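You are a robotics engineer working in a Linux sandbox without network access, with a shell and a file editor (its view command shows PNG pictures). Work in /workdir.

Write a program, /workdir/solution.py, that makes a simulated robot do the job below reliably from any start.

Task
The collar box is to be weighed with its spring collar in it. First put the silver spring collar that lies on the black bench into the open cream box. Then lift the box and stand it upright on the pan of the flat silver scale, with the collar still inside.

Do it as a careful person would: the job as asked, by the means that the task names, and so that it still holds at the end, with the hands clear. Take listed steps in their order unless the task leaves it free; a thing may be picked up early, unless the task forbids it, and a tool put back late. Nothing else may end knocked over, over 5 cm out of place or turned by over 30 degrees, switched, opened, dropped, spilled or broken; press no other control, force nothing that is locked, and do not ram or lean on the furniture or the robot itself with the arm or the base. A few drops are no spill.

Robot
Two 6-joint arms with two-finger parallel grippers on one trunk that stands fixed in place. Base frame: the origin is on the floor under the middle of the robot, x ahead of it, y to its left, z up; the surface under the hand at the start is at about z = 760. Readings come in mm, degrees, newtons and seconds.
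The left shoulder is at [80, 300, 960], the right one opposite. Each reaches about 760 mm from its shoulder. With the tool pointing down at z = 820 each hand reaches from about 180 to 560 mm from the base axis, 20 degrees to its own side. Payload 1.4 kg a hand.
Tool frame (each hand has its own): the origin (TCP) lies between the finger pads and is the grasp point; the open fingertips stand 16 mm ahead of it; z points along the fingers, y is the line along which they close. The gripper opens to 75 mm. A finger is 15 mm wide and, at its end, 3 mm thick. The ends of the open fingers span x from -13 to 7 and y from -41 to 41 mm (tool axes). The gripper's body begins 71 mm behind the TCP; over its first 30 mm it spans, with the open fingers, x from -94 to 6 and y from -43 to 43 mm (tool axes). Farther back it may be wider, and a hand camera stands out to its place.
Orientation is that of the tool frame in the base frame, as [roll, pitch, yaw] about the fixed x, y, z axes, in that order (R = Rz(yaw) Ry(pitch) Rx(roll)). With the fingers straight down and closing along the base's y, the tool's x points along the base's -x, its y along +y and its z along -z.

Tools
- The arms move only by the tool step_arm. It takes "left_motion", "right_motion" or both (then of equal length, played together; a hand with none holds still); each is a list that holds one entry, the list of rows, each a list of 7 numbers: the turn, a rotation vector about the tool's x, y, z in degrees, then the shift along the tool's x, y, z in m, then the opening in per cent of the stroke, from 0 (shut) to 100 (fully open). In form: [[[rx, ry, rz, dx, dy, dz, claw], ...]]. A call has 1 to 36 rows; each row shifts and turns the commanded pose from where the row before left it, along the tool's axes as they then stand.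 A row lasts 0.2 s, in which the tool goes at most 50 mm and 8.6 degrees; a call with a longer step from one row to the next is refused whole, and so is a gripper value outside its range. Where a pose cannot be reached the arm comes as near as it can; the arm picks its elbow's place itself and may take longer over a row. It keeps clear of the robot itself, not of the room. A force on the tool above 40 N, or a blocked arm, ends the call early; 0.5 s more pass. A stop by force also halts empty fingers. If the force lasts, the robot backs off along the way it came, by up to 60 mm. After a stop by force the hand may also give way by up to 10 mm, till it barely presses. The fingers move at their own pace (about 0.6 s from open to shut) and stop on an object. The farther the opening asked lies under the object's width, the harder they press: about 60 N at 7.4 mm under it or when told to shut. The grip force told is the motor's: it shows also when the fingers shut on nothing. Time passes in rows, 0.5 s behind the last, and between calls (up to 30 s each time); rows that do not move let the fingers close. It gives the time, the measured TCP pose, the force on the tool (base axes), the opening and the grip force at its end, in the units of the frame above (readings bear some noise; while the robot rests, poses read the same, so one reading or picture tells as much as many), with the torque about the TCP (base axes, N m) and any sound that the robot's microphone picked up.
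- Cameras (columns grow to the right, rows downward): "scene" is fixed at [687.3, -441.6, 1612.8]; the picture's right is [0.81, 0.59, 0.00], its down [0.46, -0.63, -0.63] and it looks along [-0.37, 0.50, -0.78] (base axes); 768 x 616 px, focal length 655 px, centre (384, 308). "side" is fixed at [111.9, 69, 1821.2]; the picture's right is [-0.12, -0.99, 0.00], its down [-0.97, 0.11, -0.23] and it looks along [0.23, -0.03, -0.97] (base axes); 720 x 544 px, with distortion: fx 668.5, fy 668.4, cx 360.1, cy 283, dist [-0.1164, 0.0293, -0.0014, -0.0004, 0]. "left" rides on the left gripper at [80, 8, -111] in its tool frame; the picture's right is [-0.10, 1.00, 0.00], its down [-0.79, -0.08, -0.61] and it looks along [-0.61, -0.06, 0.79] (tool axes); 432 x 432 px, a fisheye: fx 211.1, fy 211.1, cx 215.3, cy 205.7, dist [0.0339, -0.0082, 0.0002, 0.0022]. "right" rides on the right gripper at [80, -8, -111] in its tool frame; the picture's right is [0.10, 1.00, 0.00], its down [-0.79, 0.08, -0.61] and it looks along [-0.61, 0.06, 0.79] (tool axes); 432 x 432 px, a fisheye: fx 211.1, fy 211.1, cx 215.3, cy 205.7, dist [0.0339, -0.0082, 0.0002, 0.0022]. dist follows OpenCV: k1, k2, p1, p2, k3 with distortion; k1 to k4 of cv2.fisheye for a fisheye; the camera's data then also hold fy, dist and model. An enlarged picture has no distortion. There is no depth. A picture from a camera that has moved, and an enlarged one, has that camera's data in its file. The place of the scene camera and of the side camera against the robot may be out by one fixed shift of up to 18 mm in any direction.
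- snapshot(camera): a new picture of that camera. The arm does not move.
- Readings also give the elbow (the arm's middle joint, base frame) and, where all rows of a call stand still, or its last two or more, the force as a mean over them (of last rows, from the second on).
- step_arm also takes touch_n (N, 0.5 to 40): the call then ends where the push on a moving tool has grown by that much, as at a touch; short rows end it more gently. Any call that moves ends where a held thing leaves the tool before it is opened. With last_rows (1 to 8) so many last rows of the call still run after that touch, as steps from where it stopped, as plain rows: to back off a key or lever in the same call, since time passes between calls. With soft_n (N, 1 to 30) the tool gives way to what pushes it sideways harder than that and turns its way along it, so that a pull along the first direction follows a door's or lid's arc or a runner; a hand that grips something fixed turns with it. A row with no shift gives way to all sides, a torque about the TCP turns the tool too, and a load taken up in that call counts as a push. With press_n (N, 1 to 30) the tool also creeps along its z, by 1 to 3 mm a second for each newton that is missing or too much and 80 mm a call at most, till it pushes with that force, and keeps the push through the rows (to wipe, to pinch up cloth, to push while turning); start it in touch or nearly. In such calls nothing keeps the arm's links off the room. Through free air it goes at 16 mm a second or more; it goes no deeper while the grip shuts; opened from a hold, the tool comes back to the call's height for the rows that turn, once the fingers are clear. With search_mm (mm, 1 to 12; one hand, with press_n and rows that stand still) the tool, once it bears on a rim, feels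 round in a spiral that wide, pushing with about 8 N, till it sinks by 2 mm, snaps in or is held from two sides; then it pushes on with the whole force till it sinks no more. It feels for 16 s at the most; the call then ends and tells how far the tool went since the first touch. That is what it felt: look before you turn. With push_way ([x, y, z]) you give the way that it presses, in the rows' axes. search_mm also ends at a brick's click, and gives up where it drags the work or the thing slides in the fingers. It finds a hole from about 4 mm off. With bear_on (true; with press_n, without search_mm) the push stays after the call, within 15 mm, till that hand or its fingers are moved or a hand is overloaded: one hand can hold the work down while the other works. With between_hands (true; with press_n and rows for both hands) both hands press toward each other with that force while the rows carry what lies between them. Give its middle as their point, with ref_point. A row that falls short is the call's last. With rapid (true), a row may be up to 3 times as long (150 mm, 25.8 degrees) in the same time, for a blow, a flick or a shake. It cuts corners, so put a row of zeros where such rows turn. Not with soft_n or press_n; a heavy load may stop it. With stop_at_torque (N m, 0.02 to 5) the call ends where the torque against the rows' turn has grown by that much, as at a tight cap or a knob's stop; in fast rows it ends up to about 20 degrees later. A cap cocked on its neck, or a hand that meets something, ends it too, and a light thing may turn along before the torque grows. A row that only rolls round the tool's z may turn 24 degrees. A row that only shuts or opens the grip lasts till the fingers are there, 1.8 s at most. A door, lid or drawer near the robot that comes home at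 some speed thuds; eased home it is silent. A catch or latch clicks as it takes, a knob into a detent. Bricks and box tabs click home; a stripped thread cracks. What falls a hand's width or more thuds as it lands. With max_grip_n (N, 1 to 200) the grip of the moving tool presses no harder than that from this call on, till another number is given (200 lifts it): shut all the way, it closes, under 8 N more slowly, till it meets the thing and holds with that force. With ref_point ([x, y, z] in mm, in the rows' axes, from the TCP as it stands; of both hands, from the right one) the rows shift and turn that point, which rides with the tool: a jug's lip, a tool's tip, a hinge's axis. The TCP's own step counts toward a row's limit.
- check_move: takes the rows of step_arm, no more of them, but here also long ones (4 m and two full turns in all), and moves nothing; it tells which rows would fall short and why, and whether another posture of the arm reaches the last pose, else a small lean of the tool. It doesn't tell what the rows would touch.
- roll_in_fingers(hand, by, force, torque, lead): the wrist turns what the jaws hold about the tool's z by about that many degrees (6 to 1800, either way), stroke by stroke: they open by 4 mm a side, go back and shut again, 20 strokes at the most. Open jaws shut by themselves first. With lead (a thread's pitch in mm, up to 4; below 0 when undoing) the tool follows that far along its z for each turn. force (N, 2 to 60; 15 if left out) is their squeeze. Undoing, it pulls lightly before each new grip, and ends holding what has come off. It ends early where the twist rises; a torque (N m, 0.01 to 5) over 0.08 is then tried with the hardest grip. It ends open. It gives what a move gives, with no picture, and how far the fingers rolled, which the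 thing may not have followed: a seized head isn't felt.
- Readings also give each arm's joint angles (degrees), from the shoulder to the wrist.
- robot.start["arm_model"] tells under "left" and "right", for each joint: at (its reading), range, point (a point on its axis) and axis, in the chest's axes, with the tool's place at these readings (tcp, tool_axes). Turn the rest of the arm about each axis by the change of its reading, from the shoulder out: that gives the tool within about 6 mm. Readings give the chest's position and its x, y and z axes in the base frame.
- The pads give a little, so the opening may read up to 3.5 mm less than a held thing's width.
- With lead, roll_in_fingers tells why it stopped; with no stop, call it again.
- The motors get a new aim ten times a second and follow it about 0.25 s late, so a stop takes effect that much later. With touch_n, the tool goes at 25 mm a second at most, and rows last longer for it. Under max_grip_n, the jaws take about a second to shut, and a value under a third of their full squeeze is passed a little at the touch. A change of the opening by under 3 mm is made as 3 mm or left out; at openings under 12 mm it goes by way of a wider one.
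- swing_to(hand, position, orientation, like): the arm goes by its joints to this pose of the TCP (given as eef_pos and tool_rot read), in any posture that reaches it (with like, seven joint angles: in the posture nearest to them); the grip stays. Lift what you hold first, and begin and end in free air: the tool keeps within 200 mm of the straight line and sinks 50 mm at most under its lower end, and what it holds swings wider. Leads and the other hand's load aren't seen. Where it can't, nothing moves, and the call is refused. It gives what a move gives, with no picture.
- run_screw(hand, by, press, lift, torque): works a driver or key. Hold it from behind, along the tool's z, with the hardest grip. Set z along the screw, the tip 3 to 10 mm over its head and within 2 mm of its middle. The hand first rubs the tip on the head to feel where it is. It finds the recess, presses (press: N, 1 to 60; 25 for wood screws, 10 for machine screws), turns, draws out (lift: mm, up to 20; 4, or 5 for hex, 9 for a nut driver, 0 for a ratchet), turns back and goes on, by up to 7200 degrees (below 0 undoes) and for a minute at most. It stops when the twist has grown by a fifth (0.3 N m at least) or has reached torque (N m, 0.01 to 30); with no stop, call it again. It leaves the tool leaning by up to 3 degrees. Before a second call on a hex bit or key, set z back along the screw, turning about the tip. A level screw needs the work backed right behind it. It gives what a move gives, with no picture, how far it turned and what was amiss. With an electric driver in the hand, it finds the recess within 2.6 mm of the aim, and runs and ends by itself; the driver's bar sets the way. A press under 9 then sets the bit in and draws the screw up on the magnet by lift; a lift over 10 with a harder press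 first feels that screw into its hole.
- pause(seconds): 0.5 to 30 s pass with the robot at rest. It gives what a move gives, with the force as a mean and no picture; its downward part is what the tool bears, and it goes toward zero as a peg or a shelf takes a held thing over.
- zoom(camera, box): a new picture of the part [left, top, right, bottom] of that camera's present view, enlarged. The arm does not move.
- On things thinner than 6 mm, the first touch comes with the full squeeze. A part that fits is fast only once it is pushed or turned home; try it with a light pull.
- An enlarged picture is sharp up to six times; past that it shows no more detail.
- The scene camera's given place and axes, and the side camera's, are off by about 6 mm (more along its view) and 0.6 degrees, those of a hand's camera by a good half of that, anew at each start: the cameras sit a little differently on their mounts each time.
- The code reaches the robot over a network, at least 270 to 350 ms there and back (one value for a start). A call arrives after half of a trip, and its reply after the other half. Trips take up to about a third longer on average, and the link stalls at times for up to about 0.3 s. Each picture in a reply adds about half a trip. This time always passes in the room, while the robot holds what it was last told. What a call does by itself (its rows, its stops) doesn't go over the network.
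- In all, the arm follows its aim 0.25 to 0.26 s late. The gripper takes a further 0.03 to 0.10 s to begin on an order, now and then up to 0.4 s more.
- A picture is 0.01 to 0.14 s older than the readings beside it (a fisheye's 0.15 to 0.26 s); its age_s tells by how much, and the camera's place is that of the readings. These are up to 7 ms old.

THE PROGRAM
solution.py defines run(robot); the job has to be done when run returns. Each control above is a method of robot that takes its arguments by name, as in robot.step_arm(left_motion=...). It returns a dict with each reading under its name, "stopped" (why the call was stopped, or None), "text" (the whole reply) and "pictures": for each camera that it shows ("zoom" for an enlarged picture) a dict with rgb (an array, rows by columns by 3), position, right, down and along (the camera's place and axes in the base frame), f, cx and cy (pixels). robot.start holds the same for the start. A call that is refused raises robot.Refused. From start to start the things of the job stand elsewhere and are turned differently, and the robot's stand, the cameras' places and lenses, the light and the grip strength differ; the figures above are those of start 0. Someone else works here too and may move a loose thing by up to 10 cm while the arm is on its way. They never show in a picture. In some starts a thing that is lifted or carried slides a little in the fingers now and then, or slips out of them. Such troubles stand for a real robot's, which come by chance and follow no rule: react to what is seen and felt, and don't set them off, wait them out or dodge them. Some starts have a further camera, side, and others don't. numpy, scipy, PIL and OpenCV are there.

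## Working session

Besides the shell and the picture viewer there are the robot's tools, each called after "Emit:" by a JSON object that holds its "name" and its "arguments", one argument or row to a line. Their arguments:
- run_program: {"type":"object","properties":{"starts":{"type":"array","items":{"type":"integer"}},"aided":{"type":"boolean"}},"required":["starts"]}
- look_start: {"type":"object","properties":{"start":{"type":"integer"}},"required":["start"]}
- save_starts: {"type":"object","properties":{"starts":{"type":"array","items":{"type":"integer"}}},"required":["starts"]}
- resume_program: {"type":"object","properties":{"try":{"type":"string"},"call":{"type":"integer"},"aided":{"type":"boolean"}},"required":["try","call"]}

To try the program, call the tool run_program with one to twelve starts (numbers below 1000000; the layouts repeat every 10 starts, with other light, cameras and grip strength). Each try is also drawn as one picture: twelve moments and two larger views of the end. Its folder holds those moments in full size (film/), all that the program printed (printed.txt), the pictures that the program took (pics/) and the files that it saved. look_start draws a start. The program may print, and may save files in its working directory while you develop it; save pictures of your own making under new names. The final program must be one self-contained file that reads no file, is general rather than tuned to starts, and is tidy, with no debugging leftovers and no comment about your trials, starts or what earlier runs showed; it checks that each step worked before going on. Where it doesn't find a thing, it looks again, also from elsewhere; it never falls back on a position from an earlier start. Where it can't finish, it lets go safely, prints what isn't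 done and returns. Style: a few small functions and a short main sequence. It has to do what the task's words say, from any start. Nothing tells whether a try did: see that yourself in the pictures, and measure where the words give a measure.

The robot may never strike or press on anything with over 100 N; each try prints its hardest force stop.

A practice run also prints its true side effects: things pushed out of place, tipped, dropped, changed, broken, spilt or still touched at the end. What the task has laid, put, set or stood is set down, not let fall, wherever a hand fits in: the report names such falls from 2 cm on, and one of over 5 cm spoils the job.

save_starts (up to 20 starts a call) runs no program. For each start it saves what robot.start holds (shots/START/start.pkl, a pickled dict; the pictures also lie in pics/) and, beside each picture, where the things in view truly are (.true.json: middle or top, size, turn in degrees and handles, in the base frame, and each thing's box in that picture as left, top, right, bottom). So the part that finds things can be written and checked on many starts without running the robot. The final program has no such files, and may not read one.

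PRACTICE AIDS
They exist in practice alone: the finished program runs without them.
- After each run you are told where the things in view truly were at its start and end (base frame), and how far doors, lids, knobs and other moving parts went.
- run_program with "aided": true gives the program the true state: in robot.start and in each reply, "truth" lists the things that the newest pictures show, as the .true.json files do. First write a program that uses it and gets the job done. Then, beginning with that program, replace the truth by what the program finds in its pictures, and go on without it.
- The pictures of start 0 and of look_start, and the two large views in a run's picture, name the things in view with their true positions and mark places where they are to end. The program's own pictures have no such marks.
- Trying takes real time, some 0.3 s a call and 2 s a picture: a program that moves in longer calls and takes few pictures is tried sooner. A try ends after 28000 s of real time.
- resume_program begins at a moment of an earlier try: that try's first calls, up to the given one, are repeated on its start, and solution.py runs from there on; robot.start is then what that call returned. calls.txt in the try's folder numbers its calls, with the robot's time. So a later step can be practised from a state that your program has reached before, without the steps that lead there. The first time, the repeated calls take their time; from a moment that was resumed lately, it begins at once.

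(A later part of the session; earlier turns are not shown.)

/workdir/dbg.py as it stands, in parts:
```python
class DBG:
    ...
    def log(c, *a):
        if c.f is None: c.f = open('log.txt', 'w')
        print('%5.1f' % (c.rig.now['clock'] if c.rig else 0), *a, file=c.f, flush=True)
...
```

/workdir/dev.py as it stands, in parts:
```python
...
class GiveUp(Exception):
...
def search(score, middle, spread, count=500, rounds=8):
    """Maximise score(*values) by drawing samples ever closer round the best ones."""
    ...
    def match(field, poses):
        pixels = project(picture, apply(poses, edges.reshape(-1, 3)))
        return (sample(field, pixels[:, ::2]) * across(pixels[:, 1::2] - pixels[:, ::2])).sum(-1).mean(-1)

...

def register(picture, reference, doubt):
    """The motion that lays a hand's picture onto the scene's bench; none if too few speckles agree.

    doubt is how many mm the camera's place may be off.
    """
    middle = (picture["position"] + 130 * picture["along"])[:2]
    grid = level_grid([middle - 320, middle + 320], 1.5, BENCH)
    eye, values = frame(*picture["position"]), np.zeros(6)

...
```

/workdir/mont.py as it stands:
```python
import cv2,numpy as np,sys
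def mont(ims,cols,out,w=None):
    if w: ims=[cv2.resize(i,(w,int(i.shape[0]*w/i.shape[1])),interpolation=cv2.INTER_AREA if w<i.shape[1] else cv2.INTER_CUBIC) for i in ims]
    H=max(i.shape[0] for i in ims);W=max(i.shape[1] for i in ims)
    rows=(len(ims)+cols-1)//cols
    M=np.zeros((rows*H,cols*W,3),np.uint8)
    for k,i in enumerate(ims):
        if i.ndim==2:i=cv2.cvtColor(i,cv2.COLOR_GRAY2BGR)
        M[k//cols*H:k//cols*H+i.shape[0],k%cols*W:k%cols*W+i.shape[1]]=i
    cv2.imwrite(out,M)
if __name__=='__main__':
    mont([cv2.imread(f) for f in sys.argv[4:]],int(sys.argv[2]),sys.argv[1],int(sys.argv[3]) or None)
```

Emit:
{"name": "run_program", "arguments": {
  "starts": [1,2,4,5,6,7,8,9],
  "aided": true
}}

```text
start 1: the program ran to its end; ended at 356 s after 171 calls; force stops 0; side effects: none; picture: runs/007_start1/film.png
truly, at the start (base frame, mm): spring collar middle [652.0, -229.0, 771.0], turned 157.0 degrees; A-marked box top [568.0, -27.0, 763.0], turned 11.0 degrees; A-marked box middle [568.0, -27.0, 848.0], turned 11.0 degrees; kitchen scale pan top [548.0, 228.0, 778.0], turned -90.0 degrees; kitchen scale tare button middle [444.0, 173.0, 779.0], slid to -0.0 (shut 0.0, open 2.0); kitchen scale middle [530.0, 228.0, 769.0], turned -90.0 degrees; grey latch tongue middle [420.0, -55.0, 904.0], turned to 0.0 degrees (shut 0.0, open 20.0); A-marked box front latch middle [430.0, -53.0, 911.0], turned to 165.0 degrees (shut 0.0, open 165.0); collar grip middle [676.0, -223.0, 775.0], turned to -0.0 degrees (shut 0.0, open 40.0); A-marked box rear latch middle [706.0, -1.0, 911.0], turned to 165.0 degrees (shut 0.0, open 165.0); grey latch tongue middle [716.0, 1.0, 904.0], turned to 0.0 degrees (shut 0.0, open 20.0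)
truly, at the end (base frame, mm): spring collar middle [726.0, 89.0, 783.0], turned -166.0 degrees; A-marked box top [696.0, 95.0, 773.0], turned 10.0 degrees; A-marked box middle [698.0, 83.0, 858.0], turned 10.0 degrees; kitchen scale pan top [548.0, 228.0, 778.0], turned -90.0 degrees; kitchen scale tare button middle [444.0, 173.0, 779.0], slid to -0.0 (shut 0.0, open 2.0); kitchen scale middle [530.0, 228.0, 769.0], turned -90.0 degrees; grey latch tongue middle [551.0, 51.0, 913.0], turned to 0.0 degrees (shut 0.0, open 20.0); A-marked box front latch middle [561.0, 52.0, 920.0], turned to 165.0 degrees (shut 0.0, open 165.0)
truly, parts that move: kitchen scale tare button slides from 0 (shut) to 2 (open) mm: -0 at the start, -0 to -0 on the way, -0 at the end; grey latch tongue turns from 0 (shut) to 20 (open) degrees: 0 at the start, 0 to 0 on the way, 0 at the end; A-marked box front latch turns from 0 (shut) to 165 (open) degrees: 165 at the start, 165 to 165 on the way, 165 at the end; collar grip turns from 0 (shut) to 40 (open) degrees: -0 at the start, -0 to 3 on the way, -0 at the end; A-marked box rear latch turns from 0 (shut) to 165 (open) degrees: 165 at the start, 165 to 165 on the way, 165 at the end; grey latch tongue turns from 0 (shut) to 20 (open) degrees: 0 at the start, 0 to 0 on the way, 0 at the end; grey latch tongue turns from 0 (shut) to 20 (open) degrees: 0 at the start, 0 to 0 on the way, 0 at the end; grey strap end turns from 0 (shut) to 33 (open) degrees: -0 at the start, -0 to -0 on the way, -0 at the end
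Not done: the box could not be stood on the scale

start 2: the program ran to its end; ended at 162 s after 78 calls; force stops 0; side effects: none; picture: runs/007_start2/film.png
truly, at the start (base frame, mm): spring collar middle [503.0, -215.0, 771.0], turned 180.0 degrees; A-marked box top [476.0, 19.0, 763.0], turned 180.0 degrees; A-marked box middle [476.0, 19.0, 848.0], turned 180.0 degrees; kitchen scale pan top [548.0, 255.0, 778.0], turned -90.0 degrees; kitchen scale tare button middle [444.0, 200.0, 779.0], slid to -0.0 (shut 0.0, open 2.0); kitchen scale middle [530.0, 255.0, 769.0], turned -90.0 degrees; collar grip middle [523.0, -201.0, 775.0], turned to -0.0 degrees (shut 0.0, open 40.0); grey latch tongue middle [326.0, 20.0, 904.0], turned to 0.0 degrees (shut 0.0, open 20.0); A-marked box front latch middle [617.0, 18.0, 911.0], turned to 165.0 degrees (shut 0.0, open 165.0); grey latch tongue middle [626.0, 18.0, 904.0], turned to 0.0 degrees (shut 0.0, open 20.0)
truly, at the end (base frame, mm): spring collar middle [503.0, -215.0, 771.0], turned 180.0 degrees; A-marked box top [476.0, 19.0, 763.0], turned 180.0 degrees; A-marked box middle [476.0, 19.0, 848.0], turned 180.0 degrees; kitchen scale pan top [548.0, 255.0, 778.0], turned -90.0 degrees; collar grip middle [523.0, -201.0, 775.0], turned to -0.0 degrees (shut 0.0, open 40.0); A-marked box front latch middle [617.0, 18.0, 911.0], turned to 165.0 degrees (shut 0.0, open 165.0); grey latch tongue middle [626.0, 18.0, 904.0], turned to 0.0 degrees (shut 0.0, open 20.0); A-marked box rear latch middle [335.0, 20.0, 911.0], turned to 165.0 degrees (shut 0.0, open 165.0); grey latch tongue middle [326.0, 20.0, 904.0], turned to 0.0 degrees (shut 0.0, open 20.0); kitchen scale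 tare button middle [444.0, 200.0, 779.0], slid to -0.0 (shut 0.0, open 2.0); kitchen scale middle [530.0, 255.0, 769.0], turned -90.0 degrees
truly, parts that move: kitchen scale tare button slides from 0 (shut) to 2 (open) mm: -0 at the start, -0 to -0 on the way, -0 at the end; collar grip turns from 0 (shut) to 40 (open) degrees: -0 at the start, -0 to -0 on the way, -0 at the end; grey latch tongue turns from 0 (shut) to 20 (open) degrees: 0 at the start, 0 to 0 on the way, 0 at the end; A-marked box front latch turns from 0 (shut) to 165 (open) degrees: 165 at the start, 165 to 165 on the way, 165 at the end; grey latch tongue turns from 0 (shut) to 20 (open) degrees: 0 at the start, 0 to 0 on the way, 0 at the end; grey latch tongue turns from 0 (shut) to 20 (open) degrees: 0 at the start, 0 to 0 on the way, 0 at the end; A-marked box rear latch turns from 0 (shut) to 165 (open) degrees: 165 at the start, 165 to 165 on the way, 165 at the end
Not done: the collar could not be put into the box

start 4: the program ran to its end; ended at 133 s after 67 calls; force stops 0; side effects: none; picture: runs/007_start4/film.png
truly, at the start (base frame, mm): spring collar middle [367.0, -209.0, 771.0], turned -94.0 degrees; A-marked box top [520.0, 93.0, 763.0], turned 0.0 degrees; A-marked box middle [520.0, 93.0, 848.0], turned 0.0 degrees; kitchen scale pan top [498.0, 303.0, 778.0], turned -90.0 degrees; kitchen scale tare button middle [394.0, 248.0, 779.0], slid to -0.0 (shut 0.0, open 2.0); kitchen scale middle [480.0, 303.0, 769.0], turned -90.0 degrees; collar grip middle [354.0, -189.0, 775.0], turned to -0.0 degrees (shut 0.0, open 40.0); A-marked box front latch middle [379.0, 93.0, 911.0], turned to 165.0 degrees (shut 0.0, open 165.0); grey latch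 tongue middle [370.0, 93.0, 904.0], turned to 0.0 degrees (shut 0.0, open 20.0); A-marked box rear latch middle [661.0, 93.0, 911.0], turned to 165.0 degrees (shut 0.0, open 165.0); grey latch tongue middle [670.0, 93.0, 904.0], turned to 0.0 degrees (shut 0.0, open 20.0)
truly, at the end (base frame, mm): spring collar middle [509.0, 303.0, 792.0], turned 158.0 degrees; A-marked box top [491.0, 311.0, 781.0], turned -37.0 degrees; A-marked box middle [491.0, 311.0, 866.0], turned -37.0 degrees; kitchen scale pan top [498.0, 303.0, 778.0], turned -90.0 degrees; A-marked box front latch middle [378.0, 395.0, 929.0], turned to 165.0 degrees (shut 0.0, open 165.0); grey latch tongue middle [370.0, 401.0, 922.0], turned to 0.0 degrees (shut 0.0, open 20.0); kitchen scale tare button middle [394.0, 248.0, 779.0], slid to -0.0 (shut 0.0, open 2.0); kitchen scale middle [480.0, 303.0, 769.0], turned -90.0 degrees; collar grip middle [532.0, 309.0, 796.0], turned to -0.0 degrees (shut 0.0, open 40.0); A-marked box rear latch middle [603.0, 227.0, 929.0], turned to 165.0 degrees (shut 0.0, open 165.0); grey latch tongue middle [611.0, 221.0, 922.0], turned to 0.0 degrees (shut 0.0, open 20.0)
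truly, parts that move: kitchen scale tare button slides from 0 (shut) to 2 (open) mm: -0 at the start, -0 to -0 on the way, -0 at the end; collar grip turns from 0 (shut) to 40 (open) degrees: -0 at the start, -0 to 2.9 on the way, -0 at the end; A-marked box front latch turns from 0 (shut) to 165 (open) degrees: 165 at the start, 165 to 165 on the way, 165 at the end; grey latch tongue turns from 0 (shut) to 20 (open) degrees: 0 at the start, 0 to 0 on the way, 0 at the end; A-marked box rear latch turns from 0 (shut) to 165 (open) degrees: 165 at the start, 165 to 165 on the way, 165 at the end; grey latch tongue turns from 0 (shut) to 20 (open) degrees: 0 at the start, 0 to 0 on the way, 0 at the end; grey latch tongue turns from 0 (shut) to 20 (open) degrees: 0 at the start, 0 to 0 on the way, 0 at the end; grey strap end turns from 0 (shut) to 33 (open) degrees: -0 at the start, -0 to -0 on the way, -0 at the end

start 5: the program ran to its end; ended at 202 s after 103 calls; force stops 0; side effects: none; picture: runs/007_start5/film.png
truly, at the start (base frame, mm): spring collar middle [585.0, -275.0, 771.0], turned 73.0 degrees; A-marked box top [612.0, -34.0, 763.0], turned 12.0 degrees; A-marked box middle [612.0, -34.0, 848.0], turned 12.0 degrees; kitchen scale pan top [579.0, 190.0, 778.0], turned -90.0 degrees; kitchen scale tare button middle [475.0, 135.0, 779.0], slid to -0.0 (shut 0.0, open 2.0); collar grip middle [592.0, -298.0, 775.0], turned to -0.0 degrees (shut 0.0, open 40.0); kitchen scale middle [561.0, 190.0, 769.0], turned -90.0 degrees; grey latch tongue middle [465.0, -65.0, 904.0], turned to 0.0 degrees (shut 0.0, open 20.0); A-marked box front latch middle [474.0, -63.0, 911.0], turned to 165.0 degrees (shut 0.0, open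 165.0)
truly, at the end (base frame, mm): spring collar middle [580.0, 192.0, 792.0], turned -92.0 degrees; A-marked box top [581.0, 189.0, 781.0], turned 91.0 degrees; A-marked box middle [581.0, 189.0, 866.0], turned 91.0 degrees; kitchen scale pan top [579.0, 190.0, 778.0], turned -90.0 degrees; kitchen scale tare button middle [475.0, 135.0, 779.0], slid to -0.0 (shut 0.0, open 2.0); collar grip middle [566.0, 212.0, 796.0], turned to -0.0 degrees (shut 0.0, open 40.0); kitchen scale middle [561.0, 190.0, 769.0], turned -90.0 degrees; A-marked box front latch middle [583.0, 48.0, 929.0], turned to 165.0 degrees (shut 0.0, open 165.0)
truly, parts that move: kitchen scale tare button slides from 0 (shut) to 2 (open) mm: -0 at the start, -0 to -0 on the way, -0 at the end; collar grip turns from 0 (shut) to 40 (open) degrees: -0 at the start, -0 to 2.7 on the way, -0 at the end; grey latch tongue turns from 0 (shut) to 20 (open) degrees: 0 at the start, 0 to 0 on the way, 0 at the end; A-marked box front latch turns from 0 (shut) to 165 (open) degrees: 165 at the start, 165 to 165 on the way, 165 at the end; grey latch tongue turns from 0 (shut) to 20 (open) degrees: 0 at the start, 0 to 0 on the way, 0 at the end; grey latch tongue turns from 0 (shut) to 20 (open) degrees: 0 at the start, 0 to 0 on the way, 0 at the end; grey strap end turns from 0 (shut) to 33 (open) degrees: -0 at the start, -0 to -0 on the way, -0 at the end; A-marked box lid handle slides from 0 (shut) to 22 (open) mm: -0 at the start, -0 to -0 on the way, -0 at the end

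start 6: the program ran to its end; ended at 128 s after 69 calls; force stops 0; side effects: none; picture: runs/007_start6/film.png
truly, at the start (base frame, mm): spring collar middle [344.0, -239.0, 771.0], turned 162.0 degrees; A-marked box top [425.0, -21.0, 763.0], turned -173.0 degrees; A-marked box middle [425.0, -21.0, 848.0], turned -173.0 degrees; kitchen scale pan top [498.0, 223.0, 778.0], turned -90.0 degrees; collar grip middle [367.0, -232.0, 775.0], turned to -0.0 degrees (shut 0.0, open 40.0); kitchen scale middle [480.0, 223.0, 769.0], turned -90.0 degrees; kitchen scale tare button middle [394.0, 168.0, 779.0], slid to -0.0 (shut 0.0, open 2.0); A-marked box rear latch middle [285.0, -39.0, 911.0], turned to 165.0 degrees (shut 0.0, open 165.0); grey latch tongue middle [276.0, -40.0, 904.0], turned to 0.0 degrees (shut 0.0, open 20.0); A-marked box front latch middle [565.0, -3.0, 911.0], turned to 165.0 degrees (shut 0.0, open 165.0); grey latch tongue middle [574.0, -2.0, 904.0], turned to 0.0 degrees (shut 0.0, open 20.0)
truly, at the end (base frame, mm): spring collar middle [511.0, 204.0, 792.0], turned 137.0 degrees; A-marked box top [495.0, 226.0, 781.0], turned 140.0 degrees; A-marked box middle [495.0, 226.0, 866.0], turned 140.0 degrees; kitchen scale pan top [498.0, 223.0, 778.0], turned -90.0 degrees; grey latch tongue middle [380.0, 323.0, 922.0], turned to 0.0 degrees (shut 0.0, open 20.0); A-marked box rear latch middle [387.0, 317.0, 929.0], turned to 165.0 degrees (shut 0.0, open 165.0); kitchen scale tare button middle [394.0, 168.0, 779.0], slid to -0.0 (shut 0.0, open 2.0); kitchen scale middle [480.0, 223.0, 769.0], turned -90.0 degrees; collar grip middle [535.0, 202.0, 796.0], turned to -0.0 degrees (shut 0.0, open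 40.0); A-marked box front latch middle [602.0, 136.0, 929.0], turned to 165.0 degrees (shut 0.0, open 165.0); grey latch tongue middle [610.0, 129.0, 922.0], turned to 0.0 degrees (shut 0.0, open 20.0)
truly, parts that move: collar grip turns from 0 (shut) to 40 (open) degrees: -0 at the start, -0 to 2 on the way, -0 at the end; kitchen scale tare button slides from 0 (shut) to 2 (open) mm: -0 at the start, -0 to -0 on the way, -0 at the end; A-marked box rear latch turns from 0 (shut) to 165 (open) degrees: 165 at the start, 165 to 165 on the way, 165 at the end; grey latch tongue turns from 0 (shut) to 20 (open) degrees: 0 at the start, 0 to 0 on the way, 0 at the end; A-marked box front latch turns from 0 (shut) to 165 (open) degrees: 165 at the start, 165 to 165 on the way, 165 at the end; grey latch tongue turns from 0 (shut) to 20 (open) degrees: 0 at the start, 0 to 0 on the way, 0 at the end; grey latch tongue turns from 0 (shut) to 20 (open) degrees: 0 at the start, 0 to 0 on the way, 0 at the end; grey strap end turns from 0 (shut) to 33 (open) degrees: -0 at the start, -0 to -0 on the way, -0 at the end

start 7: the program ran to its end; ended at 133 s after 71 calls; force stops 0; side effects: none; picture: runs/007_start7/film.png
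truly, at the start (base frame, mm): spring collar middle [625.0, -284.0, 771.0], turned -133.0 degrees; A-marked box top [539.0, 33.0, 763.0], turned -8.0 degrees; A-marked box middle [539.0, 33.0, 848.0], turned -8.0 degrees; kitchen scale pan top [615.0, 290.0, 778.0], turned -90.0 degrees; kitchen scale tare button middle [511.0, 235.0, 779.0], slid to -0.0 (shut 0.0, open 2.0); kitchen scale middle [597.0, 290.0, 769.0], turned -90.0 degrees; grey latch tongue middle [390.0, 53.0, 904.0], turned to 0.0 degrees (shut 0.0, open 20.0); A-marked box front latch middle [400.0, 52.0, 911.0], turned to 165.0 degrees (shut 0.0, open 165.0); collar grip middle [628.0, -260.0, 775.0], turned to -0.0 degrees (shut 0.0, open 40.0); A-marked box rear latch middle [678.0, 14.0, 911.0], turned to 165.0 degrees (shut 0.0, open 165.0); grey latch tongue middle [688.0, 13.0, 904.0], turned to 0.0 degrees (shut 0.0, open 20.0)
truly, at the end (base frame, mm): spring collar middle [635.0, 275.0, 792.0], turned 154.0 degrees; A-marked box top [605.0, 299.0, 781.0], turned -37.0 degrees; A-marked box middle [605.0, 299.0, 866.0], turned -37.0 degrees; kitchen scale pan top [615.0, 290.0, 778.0], turned -90.0 degrees; grey latch tongue middle [484.0, 389.0, 922.0], turned to 0.0 degrees (shut 0.0, open 20.0); kitchen scale tare button middle [511.0, 235.0, 779.0], slid to -0.0 (shut 0.0, open 2.0); kitchen scale middle [597.0, 290.0, 769.0], turned -90.0 degrees; collar grip middle [659.0, 279.0, 796.0], turned to -0.0 degrees (shut 0.0, open 40.0); A-marked box rear latch middle [718.0, 215.0, 929.0], turned to 165.0 degrees (shut 0.0, open 165.0); grey latch tongue middle [725.0, 209.0, 922.0], turned to 0.0 degrees (shut 0.0, open 20.0)
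truly, parts that move: kitchen scale tare button slides from 0 (shut) to 2 (open) mm: -0 at the start, -0 to -0 on the way, -0 at the end; grey latch tongue turns from 0 (shut) to 20 (open) degrees: 0 at the start, 0 to 0 on the way, 0 at the end; A-marked box front latch turns from 0 (shut) to 165 (open) degrees: 165 at the start, 165 to 165 on the way, 165 at the end; collar grip turns from 0 (shut) to 40 (open) degrees: -0 at the start, -0 to 2.6 on the way, -0 at the end; A-marked box rear latch turns from 0 (shut) to 165 (open) degrees: 165 at the start, 165 to 165 on the way, 165 at the end; grey latch tongue turns from 0 (shut) to 20 (open) degrees: 0 at the start, 0 to 0 on the way, 0 at the end; grey latch tongue turns from 0 (shut) to 20 (open) degrees: 0 at the start, 0 to 0 on the way, 0 at the end; grey strap end turns from 0 (shut) to 33 (open) degrees: -0 at the start, -0 to -0 on the way, -0 at the end

start 8: the program ran to its end; ended at 125 s after 64 calls; force stops 0; side effects: none; picture: runs/007_start8/film.png
truly, at the start (base frame, mm): spring collar middle [450.0, -442.0, 771.0], turned -127.0 degrees; A-marked box top [422.0, -238.0, 763.0], turned -173.0 degrees; A-marked box middle [422.0, -238.0, 848.0], turned -173.0 degrees; kitchen scale pan top [448.0, -2.0, 778.0], turned -90.0 degrees; kitchen scale middle [430.0, -2.0, 769.0], turned -90.0 degrees; collar grip middle [451.0, -418.0, 775.0], turned to -0.0 degrees (shut 0.0, open 40.0); grey latch tongue middle [273.0, -256.0, 904.0], turned to 0.0 degrees (shut 0.0, open 20.0); A-marked box rear latch middle [282.0, -254.0, 911.0], turned to 165.0 degrees (shut 0.0, open 165.0); kitchen scale tare button middle [344.0, -57.0, 779.0], slid to -0.0 (shut 0.0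, open 2.0)
truly, at the end (base frame, mm): spring collar middle [470.0, -18.0, 792.0], turned 141.0 degrees; A-marked box top [448.0, 3.0, 781.0], turned 143.0 degrees; A-marked box middle [448.0, 3.0, 866.0], turned 143.0 degrees; kitchen scale pan top [448.0, -2.0, 778.0], turned -90.0 degrees; A-marked box front latch middle [561.0, -81.0, 929.0], turned to 165.0 degrees (shut 0.0, open 165.0); grey latch tongue middle [568.0, -87.0, 922.0], turned to 0.0 degrees (shut 0.0, open 20.0); kitchen scale tare button middle [344.0, -57.0, 779.0], slid to -0.0 (shut 0.0, open 2.0)
truly, parts that move: collar grip turns from 0 (shut) to 40 (open) degrees: -0 at the start, -0 to 2.7 on the way, -0 at the end; grey latch tongue turns from 0 (shut) to 20 (open) degrees: 0 at the start, 0 to 0 on the way, 0 at the end; A-marked box rear latch turns from 0 (shut) to 165 (open) degrees: 165 at the start, 165 to 165 on the way, 165 at the end; kitchen scale tare button slides from 0 (shut) to 2 (open) mm: -0 at the start, -0 to -0 on the way, -0 at the end; grey latch tongue turns from 0 (shut) to 20 (open) degrees: 0 at the start, 0 to 0 on the way, 0 at the end; A-marked box front latch turns from 0 (shut) to 165 (open) degrees: 165 at the start, 165 to 165 on the way, 165 at the end; grey latch tongue turns from 0 (shut) to 20 (open) degrees: 0 at the start, 0 to 0 on the way, 0 at the end; grey latch tongue turns from 0 (shut) to 20 (open) degrees: 0 at the start, 0 to 0 on the way, 0 at the end

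start 9: the program ran to its end; ended at 188 s after 102 calls; force stops 0; side effects: none; picture: runs/007_start9/film.png
truly, at the start (base frame, mm): spring collar middle [447.0, -321.0, 771.0], turned -123.0 degrees; A-marked box top [661.0, -121.0, 763.0], turned 89.0 degrees; A-marked box middle [661.0, -121.0, 848.0], turned 89.0 degrees; kitchen scale pan top [577.0, 190.0, 778.0], turned -90.0 degrees; collar grip middle [446.0, -297.0, 775.0], turned to -0.0 degrees (shut 0.0, open 40.0); kitchen scale tare button middle [473.0, 135.0, 779.0], slid to -0.0 (shut 0.0, open 2.0); kitchen scale middle [559.0, 190.0, 769.0], turned -90.0 degrees; grey latch tongue middle [659.0, -271.0, 904.0], turned to 0.0 degrees (shut 0.0, open 20.0); A-marked box front latch middle [660.0, -262.0, 911.0], turned to 165.0 degrees (shut 0.0, open 165.0); grey latch tongue middle [663.0, 29.0, 904.0], turned to 0.0 degrees (shut 0.0, open 20.0); A-marked box rear latch middle [662.0, 20.0, 911.0], turned to 165.0 degrees (shut 0.0, open 165.0)
truly, at the end (base frame, mm): spring collar middle [584.0, 216.0, 792.0], turned -85.0 degrees; A-marked box top [577.0, 189.0, 781.0], turned 91.0 degrees; A-marked box middle [577.0, 189.0, 866.0], turned 91.0 degrees; kitchen scale pan top [577.0, 190.0, 778.0], turned -90.0 degrees; A-marked box rear latch middle [574.0, 330.0, 929.0], turned to 165.0 degrees (shut 0.0, open 165.0); grey latch tongue middle [574.0, 340.0, 922.0], turned to 0.0 degrees (shut 0.0, open 20.0); collar grip middle [568.0, 234.0, 796.0], turned to -0.0 degrees (shut 0.0, open 40.0); kitchen scale tare button middle [473.0, 135.0, 779.0], slid to -0.0 (shut 0.0, open 2.0); kitchen scale middle [559.0, 190.0, 769.0], turned -90.0 degrees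; A-marked box front latch middle [580.0, 49.0, 929.0], turned to 165.0 degrees (shut 0.0, open 165.0); grey latch tongue middle [580.0, 39.0, 922.0], turned to 0.0 degrees (shut 0.0, open 20.0)
truly, parts that move: collar grip turns from 0 (shut) to 40 (open) degrees: -0 at the start, -0 to 3 on the way, -0 at the end; kitchen scale tare button slides from 0 (shut) to 2 (open) mm: -0 at the start, -0 to -0 on the way, -0 at the end; grey latch tongue turns from 0 (shut) to 20 (open) degrees: 0 at the start, 0 to 0 on the way, 0 at the end; A-marked box front latch turns from 0 (shut) to 165 (open) degrees: 165 at the start, 165 to 165 on the way, 165 at the end; grey latch tongue turns from 0 (shut) to 20 (open) degrees: 0 at the start, 0 to 0 on the way, 0 at the end; A-marked box rear latch turns from 0 (shut) to 165 (open) degrees: 165 at the start, 165 to 165 on the way, 165 at the end; grey latch tongue turns from 0 (shut) to 20 (open) degrees: 0 at the start, 0 to 0 on the way, 0 at the end; grey strap end turns from 0 (shut) to 33 (open) degrees: -0 at the start, -0 to -0 on the way, -0 at the end
```

```bash
cd /workdir && cat > lg.py <<'E'
#!/usr/bin/env python3
# compact log: lg.py run t0 t1 [-a]
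import sys,re
f=sys.argv[1]; t0=float(sys.argv[2]) if len(sys.argv)>2 else 0; t1=float(sys.argv[3]) if len(sys.argv)>3 else 1e9
L=[l.rstrip() for l in open(f'runs/{f}/log.txt')]
L=[l for l in L if t0<=float(l.split()[0])<=t1]
ismove=lambda l: re.match(r'\s*\S+   (left|right) ',l)
last={}
for i,l in enumerate(L):
    if '-a' not in sys.argv:
        if ismove(l) and i+1<len(L) and ismove(L[i+1]) and not re.search('reach|heard|stop|force|left the',l) and l.split(' w ')[1][:2]==L[i+1].split(' w ')[1][:2]: continue
        if 'plan' in l and re.search(r' -\d\d+(\.\d)? (-?\d+ )?\[',l): continue
        if 'TRUTH' in l:
            k=l.split()[2]; v=l.split(k)[1]
            if last.get(k)==v: continue
            last[k]=v
    l=re.sub(r'\.0\b','',l); l=re.sub(r'\. ',' ',l); l=re.sub(r'\s+',' ',l).replace('register','reg').replace('TRUTH','T').replace('.]',']').replace('[ ','[')
    print(l[:150])
E
chmod +x lg.py; ./lg.py 007_start2 0 45
```

```text
 0 to [290 -360 1030 | -15 5 0]
 2.9 right 11 [292 -359 1029 | -14.9 4.8 -0.1] F [6 0 3] w 75 0.1
 2.9 to [290 360 1030 | 15 5 -0]
 6 left 11 [292 359 1029 | 15.1 4.9 0.1] F [4 0 3] w 75 0.1
 6 T collar [503, -215, 771] 180 0 759
 6 T box [476, 19, 848] 180 0 760
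 6 T scale [530, 255, 769] -90 0 760
 6 fit 1 box [488 20 760 | 0 0 0] -> [490 21 756 | -1 0 0] 0.86 zoom vis 1.00
 6 fit 2 fingers [398 -298 884 | -179.4 0.2 179.8] -> [400 -297 883 | -179.4 0.2 179.8] 0.54 hand vis 1.00
 6 reg [17 7.4 -1.3 -3.4 0.1 2.4] 285 281
 6 fit 3 fingers [397 301 886 | 180 0.1 -179.7] -> [402 300 884 | 180 0.1 -179.7] 0.65 hand vis 1.00
 6 reg [13.8 5.1 -2 -1 -1.7 -0.1] 173 173
 6 fit 4 box [488 20 760 | 0 0 0] -> [493 22 761 | -0.4 -1.3 0] 0.88 zoom vis 1.00
 6 fit 5 collar [550 -215 760 | -137.1 0 0] -> [552 -208 760 | -131.4 0 0] 0.53 zoom vis 0.85
 6 fit 6 collar [242 218 760 | 51.4 0 0] -> [242 217 760 | 55 0 0] 0.27 zoom vis 1.00
 6 fit 7 collar [462 195 760 | 108.6 0 0] -> [460 200 760 | 108.5 0 0] 0.29 zoom vis 1.00
 6 pick plan right 0 0 0 10 [21 4 4 4 8 16 11 16]
 6 pick plan right 0 180 0 17.3 [-6 35 3 57 2 -2 34 3]
 6 to [531 -233 861 | 43 34.9 2.8]
 25.2 right 1 [531 -233 859 | 42.9 34.9 2.9] F [-1 0 -0] w 75 0
 25.2 reg [-1.7 -5.9 1.9 -0.5 0.3 -0.5] 223 214
 25.2 fit 8 collar [557 -205 760 | -180 0 0] -> [554 -205 759 | 178.7 0.6 0.9] 0.61 hand vis 1.00
 25.2 to [291 -360 1030 | -15 5.2 -0]
 31.7 right 21 [293 -356 1031 | -14.2 5.7 0.8] F [3 -0 1] w 75 0
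 31.7 fit 9 box [488 20 760 | -0.4 0 0] -> [493 22 761 | -0.4 -1.3 0.1] 0.87 zoom vis 1.00
 31.7 fit 10 collar [550 -215 760 | -135.6 0 0] -> [552 -207 760 | -130.8 0 0] 0.53 zoom vis 0.85
 31.7 fit 11 collar [242 218 760 | 53 0 0] -> [238 215 760 | 55.1 0 0] 0.28 zoom vis 1.00
 31.7 fit 12 collar [465 195 760 | 110.1 0 0] -> [461 200 760 | 109 0 0] 0.28 zoom vis 1.00
 31.7 pick plan right 0 0 0 10.1 [20 3 3 4 8 16 11 16]
 31.7 pick plan right 0 180 0 17.2 [-2 36 3 57 2 -2 35 4]
 31.7 to [531 -234 860 | 47.1 36.2 2.5]
```

```bash
cd /workdir && ./lg.py 007_start1 70 170
```

```text
 72.5 right 30 [639 2 1025 | 17.2 56.3 14.9] F [8 4 3] w 70 0.1
 72.5 to [557 -41 1005 | 27.4 35.1 0.4]
 74.8 right 6 [555 -42 1018 | 27.2 36.7 0.4] F [-10 -6 -6] w 70 0
 74.8 T collar [597, -30, 774] -165 0 763
 74.8 reg: few 4 17 17
 74.8 fit 11 box [583 -27 764 | 11.3 -0.1 -0.8] -> [580 -23 760 | 11 -0.4 0.1] 0.74 hand vis 0.79
 74.8 wires 449 of 21939
 74.8 to [290 -361 1029 | -15 3.1 -0.3]
 80.5 right 18 [292 -356 1024 | -14.8 2.9 -0.2] F [3 -0 0] w 70 0.1
 80.5 fit 12 box [580 -24 760 | 11.3 0 0] -> [583 -25 761 | 10.2 -0.4 -0.1] 0.79 zoom vis 1.00
 80.5 fit 13 scale [547 229 760 | -1.3 0 0] -> [546 230 760 | -0.5 0 0] 0.91 zoom vis 1.00
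 80.5 carry plan right 0 0 -5 6 [-44 47 24 -14 76]
 80.5 carry plan left 0 0 35 19 [-17 40 20 6 -46]
 80.5 to [549 61 988 | 14.5 39.9 -7.1]
 90.8 left 18 [548 62 990 | 14.1 39.5 -7.7] F [6 -3 2] w 50 0
 90.8 reg [-6.3 -3 -0.4 0.7 0.4 -0.4] 69 66
 90.8 fit 14 box [583 -25 761 | 10.2 -0.4 -0.1] -> [585 -25 760 | 10.1 -0.6 -0.5] 0.69 hand vis 0.69
 90.8 to [550 61 908 | 14.6 40.2 -7.4]
 97.4 left 1 [549 62 905 | 14.6 39.7 -7.4] F [-4 2 -0] w 50 0.2
 99.3 left 3 [550 60 906 | 15 39.6 -7.8] F [-4 2 -0] w 8.8 58.3
 99.3 to [552 60 949 | 14.2 39.6 -6.8]
104 left 2 [551 61 943 | 13.8 38.9 -6] F [-2 2 -4] w 8.8 57.6
104 T collar [596, -22, 805] -165 3 791
104 T box [568, -22, 880] 10 3 785
104 T scale [530, 228, 769] -90 0 760
104 reg [-0.5 0.5 -0.7 0 0.1 0.3] 70 69
104 fit 15 box [580 -24 792 | 10 0.8 0.6] -> [591 -13 794 | 10.4 0.5 3.8] 0.45 hand vis 0.43
104 grip [-28 90 142 | 6.3 39.2 -10.6]
104 fit 16 scale [545 232 760 | -1.8 0 0] -> [547 230 760 | -0.4 0.7 0.6] 0.68 hand vis 0.48
104 to [563 161 942 | 1.5 39.2 -10.8]
108.5 left 10 [567 159 940 | 5.3 37.6 -14.1] F [10 -3 -3] w 8.8 58
108.5 T collar [588, 50, 814] 180 3 799
108.5 T box [563, 64, 889] -4 3 792
108.5 reg [2.2 0.7 0.6 -0.9 -0.1 0.8] 95 94
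108.5 fit 17 box [587 61 802 | -4.1 1.1 -2.2] -> [600 60 801 | -4.7 1.1 -2.2] 0.48 hand vis 0.47
108.5 grip [-42 90 142 | 6.9 39.2 -10.6]
108.5 fit 18 scale [546 232 760 | -1.8 0 0] -> [546 230 760 | -0.9 -0.2 -0.3] 0.58 hand vis 0.38
108.5 fit 19 scale [594 232 760 | 0.9 0 0] -> [587 230 760 | -0.5 -0.3 -0.2] 0.29 hand vis 0.46
108.5 fit 20 scale [570 208 760 | -89.8 0 0] -> [576 206 756 | -90.1 0.2 -0.5] 0.39 hand vis 0.47
108.5 to [572 216 942 | -8.1 39.3 -10.8]
112.8 left 6 [574 212 943 | -6.9 39.5 -12.7] F [3 -1 -4] w 8.8 58
112.8 T collar [576, 100, 817] 169 2 804
112.8 T box [552, 118, 891] -15 2 798
112.8 reg [1 1.5 1.4 -0.6 0.1 0.2] 88 88
112.8 fit 21 box [590 111 804 | -15.8 -0.4 -1.5] -> [595 109 804 | -15.8 -0.4 -1.4] 0.48 hand vis 0.50
112.8 grip [-48 90 142 | 6.9 39.2 -10.6]
112.8 fit 22 scale [575 208 760 | -90.2 0 0] -> [571 205 759 | -89.9 -0.1 0.3] 0.38 hand vis 0.40
112.8 fit 23 scale [545 232 760 | -2.2 0 0] -> [546 230 760 | -0.7 0 -0] 0.40 hand vis 0.24
112.8 fit 24 scale [623 208 760 | -92.9 0 0] -> [622 205 759 | -90.8 -0.2 0.2] 0.20 hand vis 0.60
112.8 to [577 274 942 | -18.8 39.3 -10.8]
119.2 left 1 [578 274 943 | -19.1 39.4 -10.8] F [0 1 -2] w 8.8 57.7
119.2 T collar [561, 167, 814] 158 1 802
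119.2 T box [540, 187, 888] -26 1 799
119.2 reg [1.2 3 0.8 -0.2 0 0.2] 87 87
119.2 fit 25 box [582 175 802 | -26.3 -0.1 0.1] -> [593 170 802 | -26.8 0 -0] 0.50 hand vis 0.55
119.2 grip [-62 89 142 | 7.3 39.3 -10.5]
119.2 fit 26 scale [569 208 760 | -90.2 0 0] -> [571 205 760 | -90.7 0 -0.5] 0.26 hand vis 0.35
119.2 fit 27 scale [545 232 760 | 0.5 0 0] -> [544 230 761 | 0.1 -0.4 -0.3] 0.30 hand vis 0.21
119.2 fit 28 scale [635 217 760 | -15.5 0 0] -> [634 218 758 | -14.1 0.2 -0.1] 0.11 hand vis 0.30
119.2 to [569 343 942 | -28.4 39.5 -10.6]
123.6 left 7 [569 343 938 | -28.3 38.9 -10.1] F [-12 -5 -7] w 8.8 58
123.6 T collar [533, 234, 807] 149 1 795
123.6 T box [516, 257, 881] -35 1 791
123.6 reg [1.5 -0.4 -0.7 -0.7 0 0.1] 89 89
123.6 fit 29 box [566 235 794 | -36 0.5 0.3] -> [572 230 794 | -35.2 0.5 0.2] 0.50 hand vis 0.57
123.6 grip [-67 90 142 | 6.4 39.3 -10.3]
123.6 fit 30 scale [587 304 760 | 51.1 0 0] -> [588 306 758 | 52.8 0.3 -0.3] 0.05 hand vis 0.39
123.6 fit 31 scale [581 259 760 | -42.2 0 0] -> [577 258 761 | -43.8 -0.1 0.1] 0.01 hand vis 0.32
123.6 fit 32 scale [536 247 760 | 45.8 0 0] -> [535 251 756 | 47.3 0.6 0.5] 0.04 hand vis 0.23
123.6 to [564 348 929 | -29.2 39.8 -10.6]
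128.9 left 6 [565 347 921 | -29.5 40.5 -10.6] F [1 1 3] w 8.8 58.2
133.3 left 8 [563 347 1008 | -29.1 40.7 -10.7] F [-9 -3 -4] w 49.6 0.1
133.3 to [291 359 1031 | 15 7.2 -0.5]
139.3 left 25 [296 358 1027 | 14.6 7.5 -1.2] F [2 1 2] w 49.6 0.1
139.3 T collar [529, 239, 792] 148 0 781
139.3 T box [511, 262, 866] -36 0 778
139.3 fit 33 box [512 268 760 | -35.2 0 0] -> [528 263 779 | -36.1 -0.4 -0.1] 0.85 zoom vis 0.98
139.3 on scale? [-19 33 19 | -35.3 0 0] button 23
139.3 fit 34 scale [409 -494 760 | 21.8 0 0] -> [412 -491 760 | 19.2 0 0] 0.10 zoom vis 1.00
139.3 fit 35 scale [238 -338 760 | 88.5 0 0] -> [241 -337 760 | 89.5 0 0] 0.28 zoom vis 1.00
139.3 fit 36 scale [241 172 760 | 88.5 0 0] -> [245 171 760 | 89 0 0] 0.28 zoom vis 0.82
139.3 to [401 299 1021 | 0 8.2 -0.5]
147.7 left 6 [394 298 1022 | 0.7 7.9 -0.7] F [-2 0 1] w 49.6 0.1
147.7 reg [1.5 -1 -3.3 1.9 -1.4 -0.2] 222 218
147.7 fit 37 scale [418 223 760 | 0.5 0 0] -> [419 228 760 | 0.6 0 0] 0.23 hand vis 0.71
147.7 fit 38 scale [418 376 760 | -2.2 0 0] -> [421 378 760 | -0.5 0 0] 0.20 hand vis 0.70
147.7 fit 39 scale [421 433 760 | 0.5 0 0] -> [422 431 760 | -1 0 0] 0.23 hand vis 0.78
147.7 to [521 299 1024 | 0.1 21.1 -0.7]
152.7 left 6 [520 300 1026 | 0.4 20.7 -0.8] F [-11 0 -6] w 49.6 0.1
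152.7 reg: few 16 10 10
152.7 fit 40 scale [781 538 760 | 11.1 0 0] -> [776 536 760 | 12.2 0 0] 0.27 hand vis 0.81
152.7 fit 41 scale [811 562 760 | 11.1 0 0] -> [806 558 760 | 10.8 0 0] 0.20 hand vis 0.95
152.7 fit 42 scale [784 505 760 | 5.8 0 0] -> [782 509 760 | 5.7 0 0] 0.22 hand vis 0.62
152.7 to [420 118 1022 | 0.7 12.3 -7.1]
158.2 left 10 [427 116 1017 | -0.1 12.4 -7.2] F [6 -2 4] w 49.6 0.1
158.2 reg [-3.7 -0.6 -1.6 -0.1 -0 0.4] 150 144
158.2 fit 43 scale [418 235 760 | 0.5 0 0] -> [422 231 760 | -1.6 0 0] 0.23 hand vis 0.71
158.2 fit 44 scale [682 -581 760 | -47.5 0 0] -> [684 -581 760 | -48.8 0 0] 0.35 hand vis 1.00
158.2 fit 45 scale [706 -605 760 | -47.5 0 0] -> [704 -604 760 | -48.3 0 0] 0.33 hand vis 1.00
158.2 to [401 429 1022 | -0.4 10.6 3.5]
164.7 left 14 [398 426 1025 | 0.1 11.4 3.2] F [-9 -2 -5] w 49.6 0
164.7 reg [5.3 1.6 1.7 0 -0.3 -0.7] 245 245
164.7 fit 46 scale [418 535 760 | 0.5 0 0] -> [422 533 760 | 0.2 0 0] 0.18 hand vis 1.00
164.7 fit 47 scale [418 439 760 | 0.5 0 0] -> [421 438 760 | -0.6 0 0] 0.22 hand vis 0.87
164.7 fit 48 scale [415 388 760 | 0.5 0 0] -> [421 398 760 | -0.4 0 0] 0.21 hand vis 0.81
164.7 to [291 359 1032 | 15 9.1 -0.6]
169.8 left 7 [295 363 1031 | 14.8 9.2 -1.1] F [5 2 3] w 49.6 0
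169.8 to [400 -301 910 | -0 0.1 -0.3]
```

```bash
cd /workdir && python3 mont.py v/a.png 4 400 runs/007_start2/fit05_collar.jpg runs/007_start1/fit15_box.jpg runs/007_start1/fit17_box.jpg runs/007_start1/fit25_box.jpg runs/007_start1/fit33_box.jpg runs/007_start1/fit14_box.jpg runs/007_start1/fit11_box.jpg runs/007_start1/fit44_scale.jpg
```

```text
(no output)
```

View /workdir/v/a.png

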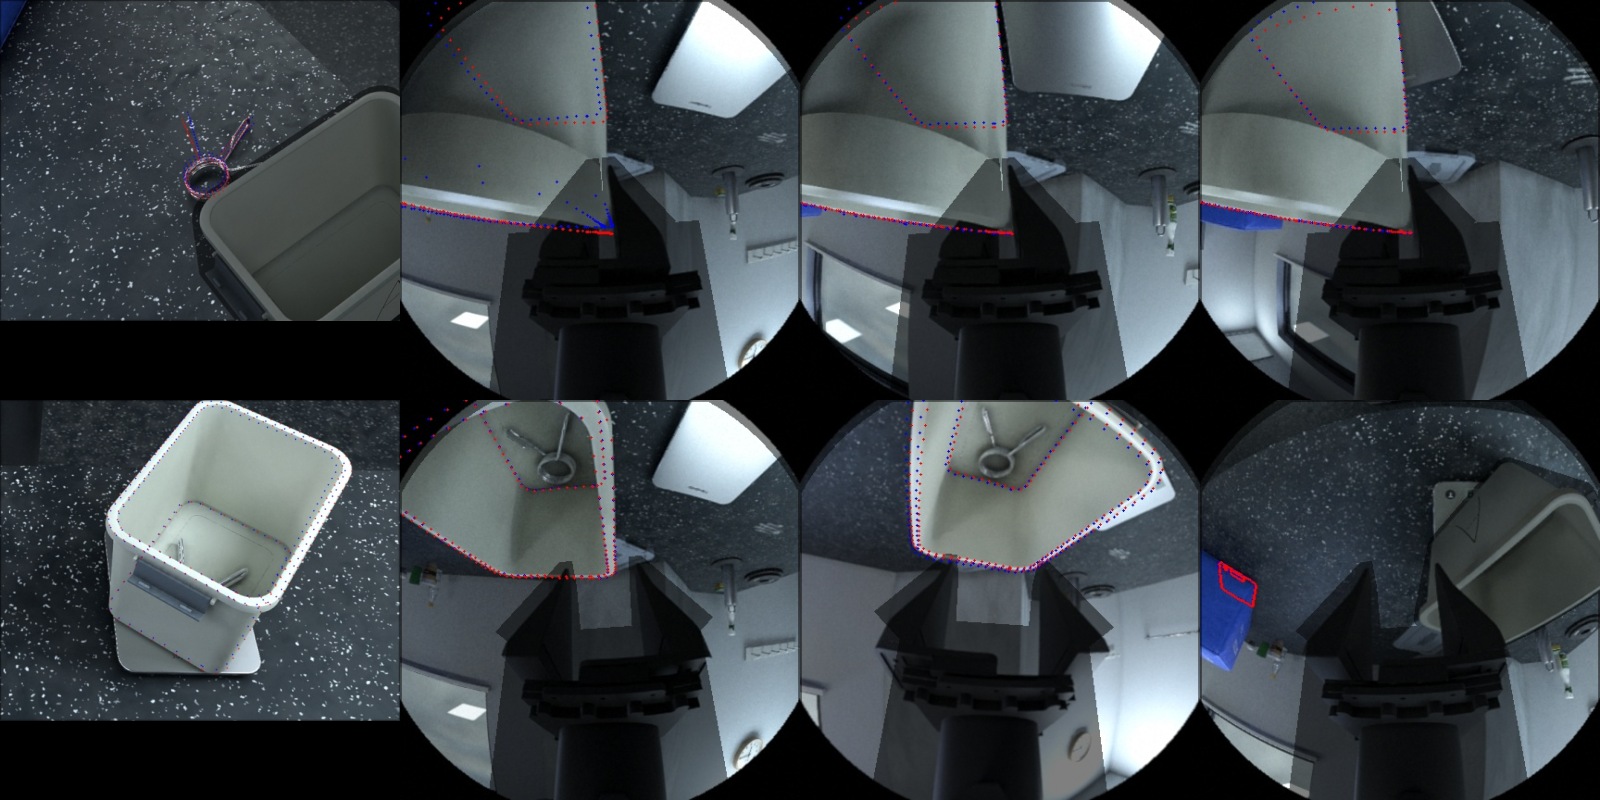

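```bash
cd /workdir && cat > sm.py <<'E'
#!/usr/bin/env python3
# summary of runs: sm.py 007
import sys,re,glob
for d in sorted(glob.glob(f'runs/{sys.argv[1]}_start*'),key=lambda d:int(d.split('start')[1])):
    try: L=[l.rstrip() for l in open(d+'/log.txt')]
    except Exception as e: print(d,e); continue
    out=[];last={};held=None;lastw={}
    for l in L:
        t=l.split()[0]
        m=re.match(r'\s*\S+   (left|right) \d+ \[(.*?)\] F \[(.*?)\] w (\S+) (\S+)(.*)',l)
        if m:
            h,w,g,rest=m[1],float(m[4]),float(m[5]),m[6].strip()
            F=[float(x) for x in m[3].split()]
            if g>20 and held is None: held=h; out.append(f'{t}:G{h[0]}{w:.0f}')
            elif held==h and (g<20 or abs(w-lastw[h])>2.5):
                out.append(f'{t}:w{w:.0f}/{g:.0f}')
                if g<20: held=None; last={k:v for k,v in last.items() if k=='scale'}
            lastw[h]=w
            if rest: out.append(f'{t}:!{rest[:70]}')
            if sum(f*f for f in F)**.5>20: out.append(f'{t}:F{sum(f*f for f in F)**.5:.0f}')
        elif 'TRUTH' in l:
            k=l.split()[2]; p=eval(l[l.index('['):l.index(']')+1]); yaw=float(l.split(']')[1].split()[0])
            if k in last and (held is None or k=='scale') and max(abs(a-b) for a,b in zip(p,last[k][0]))>2.5:
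                out.append(f'{t}:MOVED {k} {[round(a-b) for a,b in zip(p,last[k][0])]} {yaw-last[k][1]:.0f}')
            if held is None or k=='scale': last[k]=(p,yaw)
        elif re.search('on scale|wires|drop plan|NOTE',l): out.append(t+':'+re.sub(r'\s+',' ',' '.join(l.split()[1:]).split(' [')[0] if 'drop' in l else ' '.join(l.split()[1:])))
    print(d.split('/')[1],L[-1].split()[0],'|',' '.join(out)[:900])
E
chmod +x sm.py; ./sm.py 007
```

```text
007_start1 351.3 | 38.8:Gr60 41.0:drop plan 17.8 65.5:w70/0 74.8:wires 449 of 21939 99.3:Gl9 130.8:w50/0 139.3:on scale? [-19 33 19 | -35.3 0.0 0.0] button 23 244.8:Gl10 272.2:w50/0 279.6:on scale? [604 123 10 | -80.1 0.1 7.3] button 616 297.0:on scale? [164 -133 10 | 9.8 0.1 7.3] button 122 315.2:on scale? [164 -133 10 | 9.8 0.1 7.3] button 122 333.4:on scale? [164 -133 10 | 9.8 0.1 7.3] button 122 351.3:on scale? [164 -133 10 | 9.7 0.1 7.3] button 122
007_start2 161.1 | 
007_start4 131.4 | 35.8:Gr60 37.9:drop plan 14.3 63.0:w71/0 71.7:wires 1165 of 15915 96.1:Gl9 125.2:w50/0 131.4:on scale? [12 7 20 | -36.6 -0.1 -0.4] button 20
007_start5 200.1 | 37.5:Gr9 61.3:w50/0 100.5:Gr60 102.7:drop plan 15.2 132.4:w70/0 141.3:wires 397 of 26839 167.7:Gl8 192.2:w50/0 200.1:on scale? [19 -3 19 | 91.4 -0.1 0.4] button 19
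007_start6 126.1 | 32.9:Gr60 35.2:drop plan 17.3 58.2:w70/0 66.9:wires 307 of 27609 88.9:Gl9 119.3:w51/0 126.1:on scale? [16 3 18 | -40.4 -0.1 0.3] button 22
007_start7 131.9 | 36.6:Gr60 38.6:drop plan 16.1 62.5:w70/0 71.0:wires 905 of 17236 95.2:Gl9 125.5:w50/0 131.9:on scale? [7 12 15 | -36.2 0.0 -0.7] button 22
007_start8 123.0 | 35.5:Gr60 37.6:drop plan 17.1 57.4:w70/0 65.9:wires 175 of 27609 85.7:Gr8 114.4:w50/0 123.0:on scale? [19 4 19 | -36.5 0.1 -0.2] button 22
007_start9 186.5 | 35.6:Gr9 61.3:w50/0 95.9:Gr61 98.0:drop plan 18.1 121.5:w70/0 130.2:wires 450 of 27446 155.6:Gl8 178.9:w50/0 186.5:on scale? [20 -1 19 | -88.6 0.3 0.3] button 20
```

```bash
cd /workdir && python3 mont.py v/a.png 4 400 runs/007_start{1,4,5,6,7,8,9}/wires*.png runs/006_start3/wires*.png && python3 - <<'E'
import cv2,glob,numpy as np
from mont import mont
ims=[]
for s in (4,6,7,8):
    n=int(glob.glob(f'runs/007_start{s}/wires*.png')[0].split('wires')[1][:-4])
    ims.append(cv2.resize(cv2.imread(f'runs/007_start{s}/fit{n:02d}_box.jpg'),(400,400)))
cv2.imwrite('v/a.png',np.vstack([cv2.imread('v/a.png'),np.hstack(ims)]))
E
```

```text
(no output)
```

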